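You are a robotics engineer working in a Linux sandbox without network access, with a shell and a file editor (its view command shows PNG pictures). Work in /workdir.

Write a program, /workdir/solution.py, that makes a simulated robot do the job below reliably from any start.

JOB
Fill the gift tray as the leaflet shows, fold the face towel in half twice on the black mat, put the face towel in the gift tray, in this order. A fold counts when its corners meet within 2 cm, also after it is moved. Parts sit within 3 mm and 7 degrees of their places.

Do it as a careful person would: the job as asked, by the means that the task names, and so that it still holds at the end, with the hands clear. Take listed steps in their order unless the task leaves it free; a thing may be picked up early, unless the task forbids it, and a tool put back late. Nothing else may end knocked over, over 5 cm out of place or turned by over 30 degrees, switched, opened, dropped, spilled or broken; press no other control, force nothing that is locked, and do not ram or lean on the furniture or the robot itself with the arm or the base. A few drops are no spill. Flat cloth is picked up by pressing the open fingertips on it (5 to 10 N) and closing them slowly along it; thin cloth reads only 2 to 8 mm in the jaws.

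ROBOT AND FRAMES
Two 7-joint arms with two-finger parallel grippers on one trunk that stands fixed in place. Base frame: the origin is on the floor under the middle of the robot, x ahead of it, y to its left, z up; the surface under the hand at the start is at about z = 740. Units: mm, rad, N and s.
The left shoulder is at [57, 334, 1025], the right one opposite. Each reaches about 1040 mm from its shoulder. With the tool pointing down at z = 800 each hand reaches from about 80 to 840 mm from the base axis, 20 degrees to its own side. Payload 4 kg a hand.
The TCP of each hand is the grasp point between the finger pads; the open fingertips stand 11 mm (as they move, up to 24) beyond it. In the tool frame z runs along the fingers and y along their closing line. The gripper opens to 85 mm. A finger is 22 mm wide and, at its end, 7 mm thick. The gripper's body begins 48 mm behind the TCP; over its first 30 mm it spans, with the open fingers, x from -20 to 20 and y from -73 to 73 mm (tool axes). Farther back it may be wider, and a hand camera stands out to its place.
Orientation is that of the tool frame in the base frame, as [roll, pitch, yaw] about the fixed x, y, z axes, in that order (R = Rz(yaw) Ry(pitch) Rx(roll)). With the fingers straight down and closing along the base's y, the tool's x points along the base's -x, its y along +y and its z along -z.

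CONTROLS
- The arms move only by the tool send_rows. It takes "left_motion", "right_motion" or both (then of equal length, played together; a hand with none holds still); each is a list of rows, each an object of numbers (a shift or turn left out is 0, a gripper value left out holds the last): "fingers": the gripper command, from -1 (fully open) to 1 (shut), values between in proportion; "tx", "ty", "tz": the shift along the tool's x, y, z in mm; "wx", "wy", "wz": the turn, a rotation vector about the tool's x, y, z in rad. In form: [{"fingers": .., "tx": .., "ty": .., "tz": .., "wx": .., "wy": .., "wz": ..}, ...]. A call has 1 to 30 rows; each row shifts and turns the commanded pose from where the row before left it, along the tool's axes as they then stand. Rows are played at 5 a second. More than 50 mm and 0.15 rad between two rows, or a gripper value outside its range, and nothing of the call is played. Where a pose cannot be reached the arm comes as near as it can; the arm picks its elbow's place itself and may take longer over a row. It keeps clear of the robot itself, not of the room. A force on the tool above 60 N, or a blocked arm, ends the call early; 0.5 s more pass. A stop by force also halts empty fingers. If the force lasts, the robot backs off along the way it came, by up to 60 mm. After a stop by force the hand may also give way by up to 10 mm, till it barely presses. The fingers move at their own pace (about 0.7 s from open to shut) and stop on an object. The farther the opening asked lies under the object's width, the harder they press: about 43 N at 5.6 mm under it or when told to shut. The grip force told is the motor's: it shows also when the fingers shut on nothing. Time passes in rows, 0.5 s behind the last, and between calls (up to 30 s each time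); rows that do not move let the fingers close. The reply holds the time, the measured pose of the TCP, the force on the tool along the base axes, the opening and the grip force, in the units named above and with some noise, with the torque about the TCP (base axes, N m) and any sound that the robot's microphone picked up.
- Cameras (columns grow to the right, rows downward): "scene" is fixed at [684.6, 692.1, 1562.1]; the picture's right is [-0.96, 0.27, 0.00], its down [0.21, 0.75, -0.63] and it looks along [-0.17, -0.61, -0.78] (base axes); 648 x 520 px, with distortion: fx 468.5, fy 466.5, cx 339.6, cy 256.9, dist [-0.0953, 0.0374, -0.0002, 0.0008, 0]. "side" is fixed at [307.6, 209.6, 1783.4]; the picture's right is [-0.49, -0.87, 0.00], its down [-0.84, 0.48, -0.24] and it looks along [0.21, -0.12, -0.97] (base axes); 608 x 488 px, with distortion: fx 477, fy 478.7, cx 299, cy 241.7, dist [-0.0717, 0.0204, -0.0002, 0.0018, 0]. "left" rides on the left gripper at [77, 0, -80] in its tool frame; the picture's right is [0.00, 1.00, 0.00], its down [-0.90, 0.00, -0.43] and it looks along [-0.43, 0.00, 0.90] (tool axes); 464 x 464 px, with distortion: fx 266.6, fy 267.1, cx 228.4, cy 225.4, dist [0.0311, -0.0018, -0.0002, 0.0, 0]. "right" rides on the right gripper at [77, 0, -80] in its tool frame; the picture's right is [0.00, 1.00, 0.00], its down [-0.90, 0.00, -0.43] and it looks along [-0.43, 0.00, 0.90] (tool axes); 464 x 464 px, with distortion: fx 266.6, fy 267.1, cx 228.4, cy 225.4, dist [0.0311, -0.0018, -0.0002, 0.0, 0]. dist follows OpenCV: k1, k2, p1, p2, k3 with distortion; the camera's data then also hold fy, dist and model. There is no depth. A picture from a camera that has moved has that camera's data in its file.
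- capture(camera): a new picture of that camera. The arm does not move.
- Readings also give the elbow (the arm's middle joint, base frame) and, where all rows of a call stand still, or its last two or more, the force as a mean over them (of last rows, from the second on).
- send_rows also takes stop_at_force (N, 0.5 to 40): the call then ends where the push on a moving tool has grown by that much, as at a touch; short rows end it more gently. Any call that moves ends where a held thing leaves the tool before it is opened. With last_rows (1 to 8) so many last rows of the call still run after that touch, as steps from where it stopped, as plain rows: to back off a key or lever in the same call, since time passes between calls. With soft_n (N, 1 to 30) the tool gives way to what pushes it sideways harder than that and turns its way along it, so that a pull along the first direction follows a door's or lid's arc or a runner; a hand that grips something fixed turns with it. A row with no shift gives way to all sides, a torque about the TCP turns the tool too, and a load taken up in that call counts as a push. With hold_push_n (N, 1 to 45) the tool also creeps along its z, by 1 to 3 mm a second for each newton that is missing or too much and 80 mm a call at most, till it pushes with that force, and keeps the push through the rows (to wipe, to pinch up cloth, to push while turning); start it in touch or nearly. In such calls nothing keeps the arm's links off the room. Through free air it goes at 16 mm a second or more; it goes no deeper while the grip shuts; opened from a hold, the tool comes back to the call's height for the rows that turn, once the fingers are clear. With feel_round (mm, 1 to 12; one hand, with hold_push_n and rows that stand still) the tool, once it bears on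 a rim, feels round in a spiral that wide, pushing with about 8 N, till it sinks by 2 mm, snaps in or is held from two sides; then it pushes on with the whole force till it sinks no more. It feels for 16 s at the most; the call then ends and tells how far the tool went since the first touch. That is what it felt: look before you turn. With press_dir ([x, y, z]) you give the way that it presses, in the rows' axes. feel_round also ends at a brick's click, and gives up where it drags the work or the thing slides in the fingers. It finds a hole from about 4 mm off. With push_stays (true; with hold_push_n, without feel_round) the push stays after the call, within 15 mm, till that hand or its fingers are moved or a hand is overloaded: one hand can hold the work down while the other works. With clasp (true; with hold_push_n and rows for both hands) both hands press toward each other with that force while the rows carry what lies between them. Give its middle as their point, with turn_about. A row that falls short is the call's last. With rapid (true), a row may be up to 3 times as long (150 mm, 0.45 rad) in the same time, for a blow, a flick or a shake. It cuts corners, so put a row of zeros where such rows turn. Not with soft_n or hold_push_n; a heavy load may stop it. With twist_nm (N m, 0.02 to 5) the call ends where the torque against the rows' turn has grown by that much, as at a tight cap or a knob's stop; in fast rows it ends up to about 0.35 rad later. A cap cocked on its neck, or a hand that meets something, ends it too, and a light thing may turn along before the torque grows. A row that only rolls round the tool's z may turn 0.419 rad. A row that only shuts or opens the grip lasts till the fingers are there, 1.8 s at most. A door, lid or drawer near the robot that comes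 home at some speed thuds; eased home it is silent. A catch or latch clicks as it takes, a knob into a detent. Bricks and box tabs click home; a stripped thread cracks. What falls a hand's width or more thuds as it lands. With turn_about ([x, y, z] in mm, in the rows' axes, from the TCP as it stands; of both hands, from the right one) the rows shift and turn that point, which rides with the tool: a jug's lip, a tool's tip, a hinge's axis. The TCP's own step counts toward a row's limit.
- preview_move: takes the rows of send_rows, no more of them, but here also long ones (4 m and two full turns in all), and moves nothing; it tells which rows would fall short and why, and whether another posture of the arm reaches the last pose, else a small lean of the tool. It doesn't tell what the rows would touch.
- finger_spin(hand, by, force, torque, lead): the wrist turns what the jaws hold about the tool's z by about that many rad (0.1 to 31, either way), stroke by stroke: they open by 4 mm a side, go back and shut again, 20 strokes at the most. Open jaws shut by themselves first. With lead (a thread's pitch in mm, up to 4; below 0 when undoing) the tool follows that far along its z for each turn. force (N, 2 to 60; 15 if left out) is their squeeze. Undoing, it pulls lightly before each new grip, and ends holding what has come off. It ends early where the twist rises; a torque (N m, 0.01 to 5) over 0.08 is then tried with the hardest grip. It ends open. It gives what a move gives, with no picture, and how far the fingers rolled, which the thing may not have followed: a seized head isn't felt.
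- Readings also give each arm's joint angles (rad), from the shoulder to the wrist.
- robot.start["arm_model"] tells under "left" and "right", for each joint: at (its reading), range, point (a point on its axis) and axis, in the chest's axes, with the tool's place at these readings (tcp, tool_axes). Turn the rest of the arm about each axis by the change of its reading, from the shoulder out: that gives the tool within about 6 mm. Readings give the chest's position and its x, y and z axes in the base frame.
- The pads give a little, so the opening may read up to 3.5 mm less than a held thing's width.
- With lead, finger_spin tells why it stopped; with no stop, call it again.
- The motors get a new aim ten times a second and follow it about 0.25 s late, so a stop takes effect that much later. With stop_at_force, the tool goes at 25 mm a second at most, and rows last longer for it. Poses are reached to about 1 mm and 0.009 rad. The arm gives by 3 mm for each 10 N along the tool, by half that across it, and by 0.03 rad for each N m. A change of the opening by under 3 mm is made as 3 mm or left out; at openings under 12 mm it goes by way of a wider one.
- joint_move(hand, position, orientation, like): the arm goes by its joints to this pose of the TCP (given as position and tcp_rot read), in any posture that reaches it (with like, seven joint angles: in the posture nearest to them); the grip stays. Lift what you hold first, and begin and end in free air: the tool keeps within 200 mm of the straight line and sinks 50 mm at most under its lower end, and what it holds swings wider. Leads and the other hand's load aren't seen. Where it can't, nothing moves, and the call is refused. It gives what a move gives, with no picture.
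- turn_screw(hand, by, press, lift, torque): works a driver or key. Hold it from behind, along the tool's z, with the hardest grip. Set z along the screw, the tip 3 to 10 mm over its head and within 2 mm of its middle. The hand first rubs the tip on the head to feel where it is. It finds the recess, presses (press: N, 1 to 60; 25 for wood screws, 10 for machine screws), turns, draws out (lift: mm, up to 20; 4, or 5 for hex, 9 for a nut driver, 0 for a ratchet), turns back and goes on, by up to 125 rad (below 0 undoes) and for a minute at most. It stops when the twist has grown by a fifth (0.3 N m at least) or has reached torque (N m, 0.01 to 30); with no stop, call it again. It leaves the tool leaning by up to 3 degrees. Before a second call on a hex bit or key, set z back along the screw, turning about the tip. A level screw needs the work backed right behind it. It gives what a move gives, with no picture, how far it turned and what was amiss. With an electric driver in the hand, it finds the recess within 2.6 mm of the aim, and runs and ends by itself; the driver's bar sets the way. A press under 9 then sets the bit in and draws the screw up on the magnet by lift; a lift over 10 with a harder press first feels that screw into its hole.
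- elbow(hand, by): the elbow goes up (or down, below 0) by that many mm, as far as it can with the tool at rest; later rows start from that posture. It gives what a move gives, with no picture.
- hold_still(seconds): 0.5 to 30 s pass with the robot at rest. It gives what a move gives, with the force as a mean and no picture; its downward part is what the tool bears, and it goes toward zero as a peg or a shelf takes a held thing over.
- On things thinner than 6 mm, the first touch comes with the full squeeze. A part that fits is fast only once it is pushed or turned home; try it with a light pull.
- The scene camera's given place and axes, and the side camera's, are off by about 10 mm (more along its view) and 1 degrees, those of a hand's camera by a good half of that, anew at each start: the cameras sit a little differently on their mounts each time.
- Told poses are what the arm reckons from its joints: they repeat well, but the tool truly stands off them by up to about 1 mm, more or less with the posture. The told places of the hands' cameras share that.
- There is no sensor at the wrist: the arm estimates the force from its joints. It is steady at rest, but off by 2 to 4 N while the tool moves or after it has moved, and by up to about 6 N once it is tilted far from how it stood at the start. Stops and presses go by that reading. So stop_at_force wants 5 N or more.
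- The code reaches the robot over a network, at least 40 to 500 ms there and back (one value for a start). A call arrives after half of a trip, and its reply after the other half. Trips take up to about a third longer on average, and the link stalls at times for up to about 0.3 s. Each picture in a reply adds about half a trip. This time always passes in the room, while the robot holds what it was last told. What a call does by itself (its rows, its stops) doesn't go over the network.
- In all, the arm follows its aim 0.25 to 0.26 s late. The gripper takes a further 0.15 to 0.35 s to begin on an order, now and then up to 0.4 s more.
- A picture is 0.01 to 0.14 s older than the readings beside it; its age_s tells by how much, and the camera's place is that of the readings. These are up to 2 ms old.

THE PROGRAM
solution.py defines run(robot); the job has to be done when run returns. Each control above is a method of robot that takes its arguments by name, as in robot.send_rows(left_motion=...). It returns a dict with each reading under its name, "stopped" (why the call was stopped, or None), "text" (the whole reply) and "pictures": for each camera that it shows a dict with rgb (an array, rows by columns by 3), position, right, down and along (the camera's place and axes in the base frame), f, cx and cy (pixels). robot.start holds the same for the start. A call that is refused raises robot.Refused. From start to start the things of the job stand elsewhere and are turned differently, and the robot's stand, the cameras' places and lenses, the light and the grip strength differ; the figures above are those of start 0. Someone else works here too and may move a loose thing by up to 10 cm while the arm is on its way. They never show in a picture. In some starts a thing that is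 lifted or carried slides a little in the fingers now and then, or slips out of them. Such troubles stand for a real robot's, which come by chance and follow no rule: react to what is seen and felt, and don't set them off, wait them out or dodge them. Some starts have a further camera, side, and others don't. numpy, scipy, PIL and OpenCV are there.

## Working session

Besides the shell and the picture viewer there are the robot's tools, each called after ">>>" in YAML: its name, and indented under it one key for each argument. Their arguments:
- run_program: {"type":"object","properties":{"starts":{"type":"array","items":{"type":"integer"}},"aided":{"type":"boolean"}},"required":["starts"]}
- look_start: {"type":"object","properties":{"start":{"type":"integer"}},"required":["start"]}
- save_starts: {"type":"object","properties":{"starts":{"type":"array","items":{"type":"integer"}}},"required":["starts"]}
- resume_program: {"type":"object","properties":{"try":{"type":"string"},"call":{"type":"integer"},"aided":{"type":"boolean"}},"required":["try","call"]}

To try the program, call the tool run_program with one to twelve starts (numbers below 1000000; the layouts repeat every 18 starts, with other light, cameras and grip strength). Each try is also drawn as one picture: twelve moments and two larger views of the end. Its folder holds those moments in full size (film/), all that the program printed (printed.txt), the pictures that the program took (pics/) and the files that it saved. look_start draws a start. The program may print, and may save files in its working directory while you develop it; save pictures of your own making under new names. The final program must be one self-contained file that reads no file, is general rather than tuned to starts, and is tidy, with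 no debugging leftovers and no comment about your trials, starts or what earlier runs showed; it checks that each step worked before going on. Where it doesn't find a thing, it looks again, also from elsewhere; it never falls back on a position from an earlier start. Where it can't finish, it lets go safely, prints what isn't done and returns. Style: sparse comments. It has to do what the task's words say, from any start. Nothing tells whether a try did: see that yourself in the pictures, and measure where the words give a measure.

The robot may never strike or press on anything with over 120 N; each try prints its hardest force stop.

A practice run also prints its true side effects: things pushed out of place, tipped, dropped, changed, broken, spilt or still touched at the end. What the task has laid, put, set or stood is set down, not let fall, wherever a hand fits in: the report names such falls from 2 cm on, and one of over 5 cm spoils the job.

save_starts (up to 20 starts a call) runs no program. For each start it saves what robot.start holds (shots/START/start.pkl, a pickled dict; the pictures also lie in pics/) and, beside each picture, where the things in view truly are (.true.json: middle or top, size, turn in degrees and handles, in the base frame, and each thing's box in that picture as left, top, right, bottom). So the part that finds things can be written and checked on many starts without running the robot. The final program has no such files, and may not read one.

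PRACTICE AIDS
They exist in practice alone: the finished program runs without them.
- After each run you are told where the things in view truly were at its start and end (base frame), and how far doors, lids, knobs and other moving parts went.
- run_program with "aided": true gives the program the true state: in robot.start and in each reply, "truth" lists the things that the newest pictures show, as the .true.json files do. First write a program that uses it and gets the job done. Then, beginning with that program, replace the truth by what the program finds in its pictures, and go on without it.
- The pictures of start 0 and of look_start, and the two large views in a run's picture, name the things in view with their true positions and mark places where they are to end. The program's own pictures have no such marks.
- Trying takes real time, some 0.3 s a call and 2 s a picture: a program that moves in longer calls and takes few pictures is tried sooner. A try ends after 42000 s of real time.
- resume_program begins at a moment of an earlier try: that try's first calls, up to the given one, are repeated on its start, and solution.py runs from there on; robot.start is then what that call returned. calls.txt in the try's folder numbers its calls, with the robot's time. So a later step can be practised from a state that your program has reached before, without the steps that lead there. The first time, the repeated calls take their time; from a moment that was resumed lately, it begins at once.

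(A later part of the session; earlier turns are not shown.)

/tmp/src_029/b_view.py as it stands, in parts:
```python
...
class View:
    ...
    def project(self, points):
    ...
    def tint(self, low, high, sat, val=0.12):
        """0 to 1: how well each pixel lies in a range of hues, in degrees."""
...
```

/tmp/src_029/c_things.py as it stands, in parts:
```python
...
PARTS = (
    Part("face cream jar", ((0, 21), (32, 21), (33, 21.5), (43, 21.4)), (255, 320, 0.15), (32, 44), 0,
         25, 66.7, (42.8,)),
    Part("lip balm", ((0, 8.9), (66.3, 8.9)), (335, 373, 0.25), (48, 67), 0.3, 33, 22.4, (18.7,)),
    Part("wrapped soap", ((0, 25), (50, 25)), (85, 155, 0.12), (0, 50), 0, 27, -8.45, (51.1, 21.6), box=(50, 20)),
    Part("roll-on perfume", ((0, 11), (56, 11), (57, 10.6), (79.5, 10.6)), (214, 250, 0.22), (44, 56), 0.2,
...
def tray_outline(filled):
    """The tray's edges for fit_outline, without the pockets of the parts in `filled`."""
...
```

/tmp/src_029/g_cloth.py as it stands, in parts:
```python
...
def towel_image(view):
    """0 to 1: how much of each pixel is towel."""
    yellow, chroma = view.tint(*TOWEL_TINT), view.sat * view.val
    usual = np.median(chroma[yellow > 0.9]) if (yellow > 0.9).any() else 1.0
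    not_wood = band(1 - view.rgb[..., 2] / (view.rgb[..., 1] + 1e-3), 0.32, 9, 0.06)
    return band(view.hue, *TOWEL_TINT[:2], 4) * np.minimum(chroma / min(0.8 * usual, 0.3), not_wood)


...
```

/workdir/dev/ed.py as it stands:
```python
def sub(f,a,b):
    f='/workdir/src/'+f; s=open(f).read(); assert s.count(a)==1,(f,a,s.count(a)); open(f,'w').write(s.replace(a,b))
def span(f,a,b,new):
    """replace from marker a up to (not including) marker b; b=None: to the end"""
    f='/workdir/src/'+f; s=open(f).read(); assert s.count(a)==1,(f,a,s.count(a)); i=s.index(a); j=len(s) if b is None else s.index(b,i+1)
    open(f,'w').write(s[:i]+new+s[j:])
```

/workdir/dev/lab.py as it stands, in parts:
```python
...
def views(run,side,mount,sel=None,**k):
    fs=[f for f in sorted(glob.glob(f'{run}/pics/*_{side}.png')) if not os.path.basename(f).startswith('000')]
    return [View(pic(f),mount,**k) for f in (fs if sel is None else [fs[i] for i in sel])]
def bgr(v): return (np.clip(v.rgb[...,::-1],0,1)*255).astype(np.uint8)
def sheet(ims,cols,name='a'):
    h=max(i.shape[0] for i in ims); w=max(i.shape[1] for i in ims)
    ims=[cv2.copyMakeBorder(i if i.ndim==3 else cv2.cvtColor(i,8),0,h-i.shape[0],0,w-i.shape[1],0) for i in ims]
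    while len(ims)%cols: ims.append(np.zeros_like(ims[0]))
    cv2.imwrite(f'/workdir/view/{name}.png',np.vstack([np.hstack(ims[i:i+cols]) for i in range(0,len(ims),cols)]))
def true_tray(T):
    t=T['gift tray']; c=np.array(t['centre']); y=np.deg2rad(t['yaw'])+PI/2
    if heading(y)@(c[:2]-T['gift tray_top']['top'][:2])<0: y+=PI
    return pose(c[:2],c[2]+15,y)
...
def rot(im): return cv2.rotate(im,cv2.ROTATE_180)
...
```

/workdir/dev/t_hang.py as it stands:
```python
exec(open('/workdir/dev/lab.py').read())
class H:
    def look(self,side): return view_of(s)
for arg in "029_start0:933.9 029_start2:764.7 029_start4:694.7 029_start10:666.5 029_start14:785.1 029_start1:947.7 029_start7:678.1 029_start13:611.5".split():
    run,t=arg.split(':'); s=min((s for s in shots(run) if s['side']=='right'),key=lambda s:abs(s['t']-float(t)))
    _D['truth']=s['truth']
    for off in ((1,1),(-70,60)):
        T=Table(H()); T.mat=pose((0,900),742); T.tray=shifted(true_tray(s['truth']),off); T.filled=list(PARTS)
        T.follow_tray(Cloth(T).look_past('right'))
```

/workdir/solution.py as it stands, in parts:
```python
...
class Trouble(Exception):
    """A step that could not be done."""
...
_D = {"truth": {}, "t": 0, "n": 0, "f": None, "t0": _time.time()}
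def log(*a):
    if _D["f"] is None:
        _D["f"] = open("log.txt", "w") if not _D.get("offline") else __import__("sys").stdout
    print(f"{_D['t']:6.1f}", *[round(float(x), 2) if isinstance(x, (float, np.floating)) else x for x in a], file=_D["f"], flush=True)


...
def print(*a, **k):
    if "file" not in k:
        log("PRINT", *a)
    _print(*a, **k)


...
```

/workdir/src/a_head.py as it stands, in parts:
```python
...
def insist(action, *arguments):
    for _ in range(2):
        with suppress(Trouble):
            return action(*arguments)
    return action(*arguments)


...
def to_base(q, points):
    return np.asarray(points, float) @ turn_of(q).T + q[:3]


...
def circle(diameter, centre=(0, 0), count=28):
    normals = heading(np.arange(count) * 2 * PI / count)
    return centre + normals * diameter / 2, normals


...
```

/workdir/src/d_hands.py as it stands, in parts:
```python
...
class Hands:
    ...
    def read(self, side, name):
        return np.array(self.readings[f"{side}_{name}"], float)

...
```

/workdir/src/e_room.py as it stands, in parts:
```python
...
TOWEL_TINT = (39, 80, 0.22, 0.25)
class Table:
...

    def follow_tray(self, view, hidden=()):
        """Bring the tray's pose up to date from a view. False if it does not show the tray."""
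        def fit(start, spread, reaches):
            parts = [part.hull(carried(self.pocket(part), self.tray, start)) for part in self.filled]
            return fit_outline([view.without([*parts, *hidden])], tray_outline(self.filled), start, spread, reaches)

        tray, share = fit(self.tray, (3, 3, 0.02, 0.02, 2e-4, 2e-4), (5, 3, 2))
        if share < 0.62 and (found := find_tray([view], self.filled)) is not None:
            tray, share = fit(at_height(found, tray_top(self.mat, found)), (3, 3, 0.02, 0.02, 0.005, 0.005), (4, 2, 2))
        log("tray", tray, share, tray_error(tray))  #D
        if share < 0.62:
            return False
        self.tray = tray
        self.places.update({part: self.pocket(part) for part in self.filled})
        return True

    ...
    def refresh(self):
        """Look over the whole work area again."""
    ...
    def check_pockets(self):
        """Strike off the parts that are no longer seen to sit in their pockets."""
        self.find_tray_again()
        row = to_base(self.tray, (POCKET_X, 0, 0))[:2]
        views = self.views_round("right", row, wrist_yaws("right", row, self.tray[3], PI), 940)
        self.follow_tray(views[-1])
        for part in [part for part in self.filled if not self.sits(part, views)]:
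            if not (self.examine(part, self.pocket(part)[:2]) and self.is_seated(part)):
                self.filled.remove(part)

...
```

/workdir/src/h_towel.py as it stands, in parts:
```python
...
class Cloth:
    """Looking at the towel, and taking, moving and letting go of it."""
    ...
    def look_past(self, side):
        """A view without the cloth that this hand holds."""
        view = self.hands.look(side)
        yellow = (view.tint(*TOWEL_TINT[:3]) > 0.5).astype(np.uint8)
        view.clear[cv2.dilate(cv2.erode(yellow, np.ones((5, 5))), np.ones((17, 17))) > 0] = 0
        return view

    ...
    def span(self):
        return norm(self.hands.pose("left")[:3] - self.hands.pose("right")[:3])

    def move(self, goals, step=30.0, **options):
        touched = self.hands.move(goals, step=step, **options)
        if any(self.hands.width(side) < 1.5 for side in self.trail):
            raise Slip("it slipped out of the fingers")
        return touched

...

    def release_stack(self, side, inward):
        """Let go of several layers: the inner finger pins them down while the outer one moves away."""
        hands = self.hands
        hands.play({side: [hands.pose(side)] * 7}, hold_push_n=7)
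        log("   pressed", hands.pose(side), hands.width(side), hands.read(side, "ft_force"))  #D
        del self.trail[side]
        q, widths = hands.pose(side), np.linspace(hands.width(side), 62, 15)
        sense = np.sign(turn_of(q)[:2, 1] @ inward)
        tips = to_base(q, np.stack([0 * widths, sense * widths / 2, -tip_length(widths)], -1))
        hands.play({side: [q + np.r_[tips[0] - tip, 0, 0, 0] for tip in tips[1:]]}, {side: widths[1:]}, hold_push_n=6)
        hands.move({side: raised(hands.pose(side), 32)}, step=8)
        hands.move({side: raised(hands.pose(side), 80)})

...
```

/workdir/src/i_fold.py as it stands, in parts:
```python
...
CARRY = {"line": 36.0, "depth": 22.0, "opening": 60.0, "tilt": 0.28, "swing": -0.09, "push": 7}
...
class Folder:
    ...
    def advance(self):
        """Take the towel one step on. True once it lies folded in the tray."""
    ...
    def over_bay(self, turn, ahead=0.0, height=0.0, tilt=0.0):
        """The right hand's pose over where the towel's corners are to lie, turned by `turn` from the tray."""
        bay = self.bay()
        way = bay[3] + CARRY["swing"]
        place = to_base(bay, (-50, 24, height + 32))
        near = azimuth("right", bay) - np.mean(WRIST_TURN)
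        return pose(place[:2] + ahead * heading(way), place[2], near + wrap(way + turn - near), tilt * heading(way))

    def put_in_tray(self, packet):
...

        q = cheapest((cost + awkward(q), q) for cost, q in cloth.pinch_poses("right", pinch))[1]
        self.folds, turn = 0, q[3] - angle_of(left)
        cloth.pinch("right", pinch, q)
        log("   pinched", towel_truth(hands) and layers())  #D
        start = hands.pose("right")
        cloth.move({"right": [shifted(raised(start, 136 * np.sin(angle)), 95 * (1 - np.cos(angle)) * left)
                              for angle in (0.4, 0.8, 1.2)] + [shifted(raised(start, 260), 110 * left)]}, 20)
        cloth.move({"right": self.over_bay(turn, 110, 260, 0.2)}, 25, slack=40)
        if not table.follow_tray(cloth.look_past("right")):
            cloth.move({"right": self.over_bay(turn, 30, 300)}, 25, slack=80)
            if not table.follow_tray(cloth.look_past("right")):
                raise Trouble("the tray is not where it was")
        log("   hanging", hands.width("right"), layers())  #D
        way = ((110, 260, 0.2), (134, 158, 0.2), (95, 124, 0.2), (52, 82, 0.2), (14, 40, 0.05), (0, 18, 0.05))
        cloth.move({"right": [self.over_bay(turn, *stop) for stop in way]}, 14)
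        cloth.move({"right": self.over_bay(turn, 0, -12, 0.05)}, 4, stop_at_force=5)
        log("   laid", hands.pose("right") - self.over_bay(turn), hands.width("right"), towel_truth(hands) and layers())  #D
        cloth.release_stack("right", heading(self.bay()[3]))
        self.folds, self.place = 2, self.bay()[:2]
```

```bash
cd /workdir && python - <<'EOF'
exec(open('/workdir/dev/ed.py').read())
sub('h_towel.py','''        yellow = (view.tint(*TOWEL_TINT[:3]) > 0.5).astype(np.uint8)
        view.clear[cv2.dilate(cv2.erode(yellow, np.ones((5, 5))), np.ones((17, 17))) > 0] = 0
''','''        towel = cv2.erode((towel_image(view) > 0.3).astype(np.uint8), np.ones((5, 5)))
        view.clear[cv2.dilate(towel, np.ones((13, 13))) > 0] = 0
''')
EOF
cat >> dev/t_hang.py <<'EOF'
    v=Cloth(T).look_past('right'); im=bgr(v); im[v.clear==0]//=3
    tr=true_tray(s['truth'])
    for _,p,_,_ in tray_outline(PARTS)(v,tr):
        for uv in v.project(to_base(tr,p)): cv2.circle(im,tuple(np.round(uv).astype(int)),0,(255,0,0),-1)
    globals().setdefault('ims',[]).append(rot(im)[120:400])
sheet(ims,4)
EOF
python dev/t_hang.py | sed 's/.*\] \(.* err\)/\1/'
```

```text
0.85 err [0.3 0.1 0. ] 0.2
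0.84 err [-0.6  1.2 -2. ] 0.3
0.68 err [-0.4  0.3  0. ] 0.7
0.48 err [ 4.1  0.8 -2. ] 0.8
0.74 err [-0.4 -0.7  0. ] -0.1
0.51 err [-0.6 -5.6  0. ] -0.2
0.59 err [2.8 2.  0. ] 0.2
0.0 err [-70.  60.   0.] 0.0
0.74 err [-1.4  2.2  0. ] 0.3
0.68 err [-2.4  3.4 -2. ] -0.0
0.82 err [-0.8 -0.3  0. ] -0.2
0.0 err [-70.  60.   0.] 0.0
0.76 err [-0.6 -1.  -0. ] -0.2
0.0 err [-70.  60.   0.] 0.0
0.7 err [-0.   1.7  0. ] -1.3
0.0 err [-70.  60.   0.] 0.0
```

View /workdir/view/a.png

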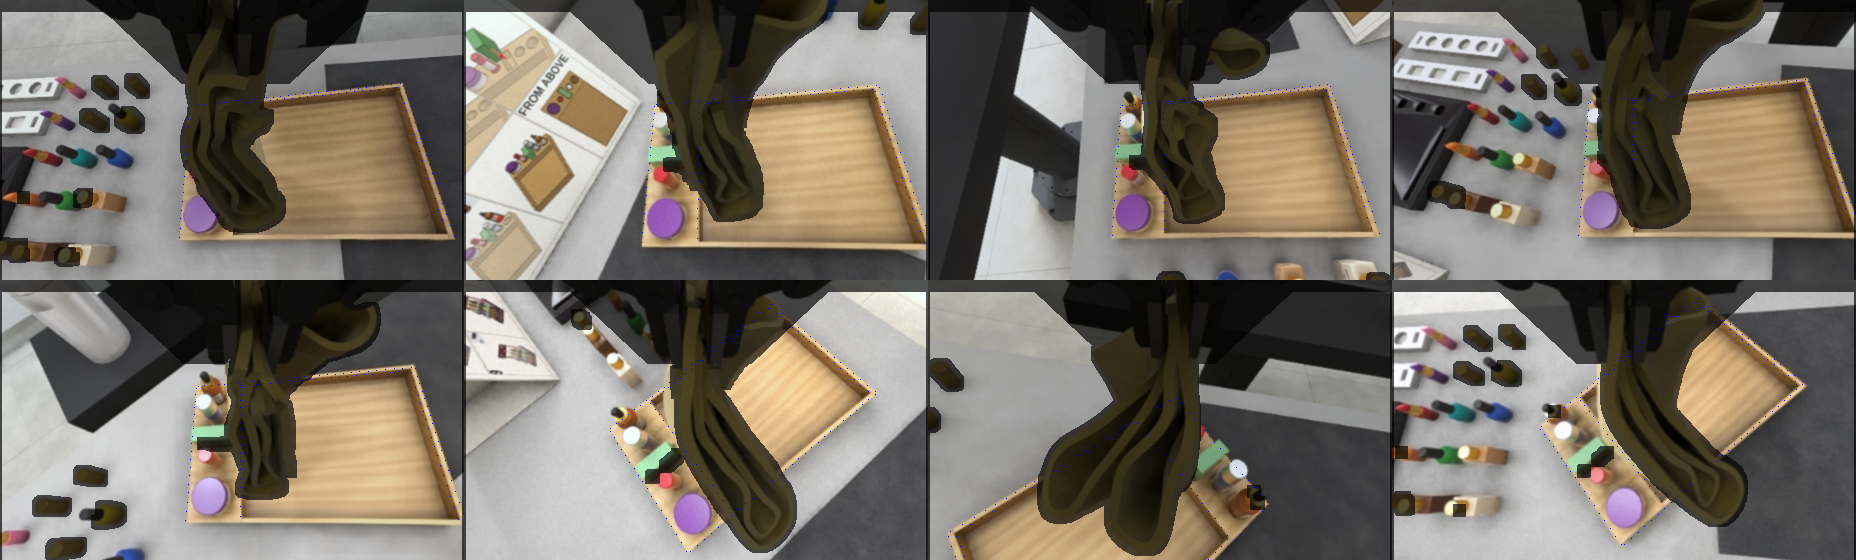

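```bash
cd /workdir && python - <<'EOF'
exec(open('/workdir/dev/ed.py').read())
sub('e_room.py','def follow_tray(self, view, hidden=()):','def follow_tray(self, view, hidden=(), least_share=0.62):')
sub('e_room.py','if share < 0.62 and (found','if share < least_share and (found')
sub('e_room.py','        if share < 0.62:\n','        if share < least_share:\n')
span('i_fold.py','        cloth.move({"right": self.over_bay(turn, 110, 260, 0.2)}','        log("   hanging"','''        for stop in ((110, 260, 0.2), (30, 300), (-50, 300)):
            cloth.move({"right": self.over_bay(turn, *stop)}, 25, slack=80)
            if table.follow_tray(cloth.look_past("right"), least_share=0.48):
                break
        else:
            raise Trouble("the tray is not where it was")
''')
sub('h_towel.py','def release_stack(self, side, inward):','def release_stack(self, side, inward):')
EOF
cat > dev/x_cycle.py <<'EOF'

import os as _os
START = int(_os.getcwd().split("start")[-1]) if "start" in _os.getcwd() else 0
VARIANTS = [{}]
BASE = dict(CARRY)
CYCLES, CAP = 4, 1300


def _finish(self):
    self.table.refresh()
    self.table.cloth = np.zeros((0, 2))
    t0, cycle = _D["t"], 0
    while cycle < CYCLES and (_D["t"] < t0 + CAP or self.folds) and _D["t"] < t0 + CAP + 300:
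        CARRY.update(BASE | VARIANTS[(START + cycle) % len(VARIANTS)])
        try:
            if self.advance():
                log("DONE variant", (START + cycle) % len(VARIANTS))
                if cycle == 0:
                    self.table.check_pockets()
                    log("POCKETS", len(self.table.filled))
                cycle, self.folds = cycle + 1, 0
        except Trouble as trouble:
            print("face towel:", trouble)
            insist(self.cloth.let_go)


Folder.finish = _finish
EOF
cat dev/t_mock.py | head -50; dev/mk.sh dev/x_cycle.py; python -m pyflakes solution.py 2>/dev/null | head
```

```text
# kinematic dry run of the fold code with a drawn towel
exec(open('/workdir/dev/lab.py').read())
log_call=lambda *a:None; log_capture=lambda *a:None; towel_truth=lambda *a:""
class Fake(Hands):
    def __init__(s):
        s.q={"left":pose((450,300),1050),"right":pose((450,-300),1050,-0.3)}; s.w={k:85. for k in SIDES}; s.mount={k:np.zeros(6) for k in SIDES}; s.box=None
    def pose(s,side): return s.q[side].copy()
    def width(s,side): return s.w[side]
    def read(s,side,name): return np.array(20.)
    def play(s,paths,widths=None,slack=15,**o):
        for side,p in paths.items():
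            rows=s.rows(side,p,(widths or {}).get(side))
            for r in rows: assert norm([r['tx'],r['ty'],r['tz']])<50 and norm([r['wx'],r['wy'],r['wz']])<0.15
            for q in p:
                roll=SIGN[side]*(q[3]-azimuth(side,q))
                if not -0.2<roll<5.8: print('ROLL',side,roll)
            s.q[side]=p[-1]
            if 'fingers' in rows[-1]: s.w[side]=max((1-rows[-1]['fingers'])*42.5,5)
        return 'stop_at_force' in o
    def look(s,side):
        q=s.q[side]; R=turn_of(q)@TOOL_AXES
        p=dict(position=q[:3]+R@[77,0,-80],right=R@[0,1,0],down=R@[-.9026,0,-.4305],along=R@[-.4305,0,.9026],f=266.,cx=230.,cy=230.,rgb=np.full((464,464,3),90,np.uint8))
        v=View(p,np.zeros(6)); c,size=s.box
        cv2.fillConvexPoly(p['rgb'],cv2.convexHull(v.project(to_base(c,flat(rectangle(size,inset=0)[0]))).round().astype(np.int32)),(220,205,90))
        return View(p,s.mount[side],s.w[side])
Table.find_tray_again=lambda s:None; Table.follow_tray=lambda *a:True
for yaw in np.arange(-3,3.2,1.0):
    h=Fake(); t=Table(h); t.mat=pose((500,50),742); t.tray=pose((520,-300),770,yaw); t.filled=list(PARTS); t.places={p:t.pocket(p) for p in PARTS}
    f=Folder(t); f.folds,f.place=1,np.array([440.,80]); h.box=(pose((440,80),750),(128,360))
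    f.advance(); h.box=(pose((440,10),758),(128,186)); f.advance()
    h.box=(pose(f.bay(),758,yaw),(186,128)); print(yaw,f.advance(),h.q['right'])
```

```bash
cd /workdir && sed -i 's/Table.follow_tray=lambda \*a:True/Table.follow_tray=lambda *a,**k:True/' dev/t_mock.py && python dev/t_mock.py 2>&1 | grep -vE "^ +0.0 " | tail; python - <<'EOF'
exec(open('/workdir/dev/ed.py').read())
sub('e_room.py','''        self.follow_tray(views[-1])
        for part in''','''        self.follow_tray(views[-1])
        for part in''')
EOF
grep -n "def views_round" -A5 src/e_room.py; grep -n "def fit_part" -A25 src/c_things.py
```

```text
-3.0 True [ 591.48 -295.51 1010.     -0.04    0.      0.  ]
-2.0 True [ 573.23 -271.08 1010.      0.      0.      0.  ]
-1.0 True [ 542.82 -273.24 1010.      0.      0.      0.  ]
0.0 True [ 528.2  -300.   1010.     -0.04    0.      0.  ]
1.0 True [ 542.82 -326.76 1010.     -0.09    0.      0.  ]
2.0 True [ 573.23 -328.92 1010.     -0.1     0.      0.  ]
3.0 True [ 591.48 -304.49 1010.     -0.05    0.      0.  ]
189:    def views_round(self, side, xy, yaws, z=OVER_Z):
190-        goals = [self.outlook(side, xy, z, yaw, back=55) for yaw in yaws]
191-        self.make_room(side, *goals)
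192-        return [self.look_from({side: goal})[side] for goal in goals]
193-
194-    def stance_in(self, views, part, xy):
176:def fit_part(views, part, q, spread=None, rims_only=False):
177-    """The pose refined by the part's edges, and the share of them that is seen."""
178-    def outline(view, at):
179-        points, tangents, outward = part.silhouette(view, at)
180-        used = (tangents[:, 2] == 0) & (points[:, 2] > 0) | (not rims_only)
181-        yield view.rgb, points[used], tangents[used], outward[used]
182-
183-    if spread is None:
184-        spread = (5, 5, 0.01, 0.2, 1e-4, 1e-4) if is_upright(q) else (5, 5, 4, 0.15, 0.15, 0.15)
185-    return fit_outline(views, outline, q, np.multiply(spread, (1, 1, 1, 1 if part.box else 1e-4, 1, 1)), (4, 2.5, 2))
186-
187-
188-def find_mat(views):
189-    grid = Grid((150, -450), (950, 550), 5)
190-    val, seen = grid.plan(views, lambda view: view.val / np.percentile(view.val[view.clear > 0], 85), MAT_Z)
191-    sat, _ = grid.plan(views, lambda view: view.sat, MAT_Z)
192-    likeness = np.clip((0.6 - val) / 0.12, -1, 1) * seen * (sat < 0.25)
193-    score, xy, yaw = find_rectangle(grid, likeness.astype(np.float32), MAT_SIZE, np.arange(-0.3, 0.31, 0.05))
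194-    return pose(xy, MAT_Z, yaw) if score > 0.4 else None
195-
196-
197-def mat_outline(view, q):
198-    points, normals = rectangle(MAT_SIZE, step=8)
199-    bare = np.max([sample(view.sat, view.project(to_base(q, flat(points + normals * out)))) for out in (-12, 12)], 0)
200-    points, normals = points[bare < 0.2], normals[bare < 0.2]
201-    yield view.val, flat(points), flat(across(normals)), flat(normals)
```

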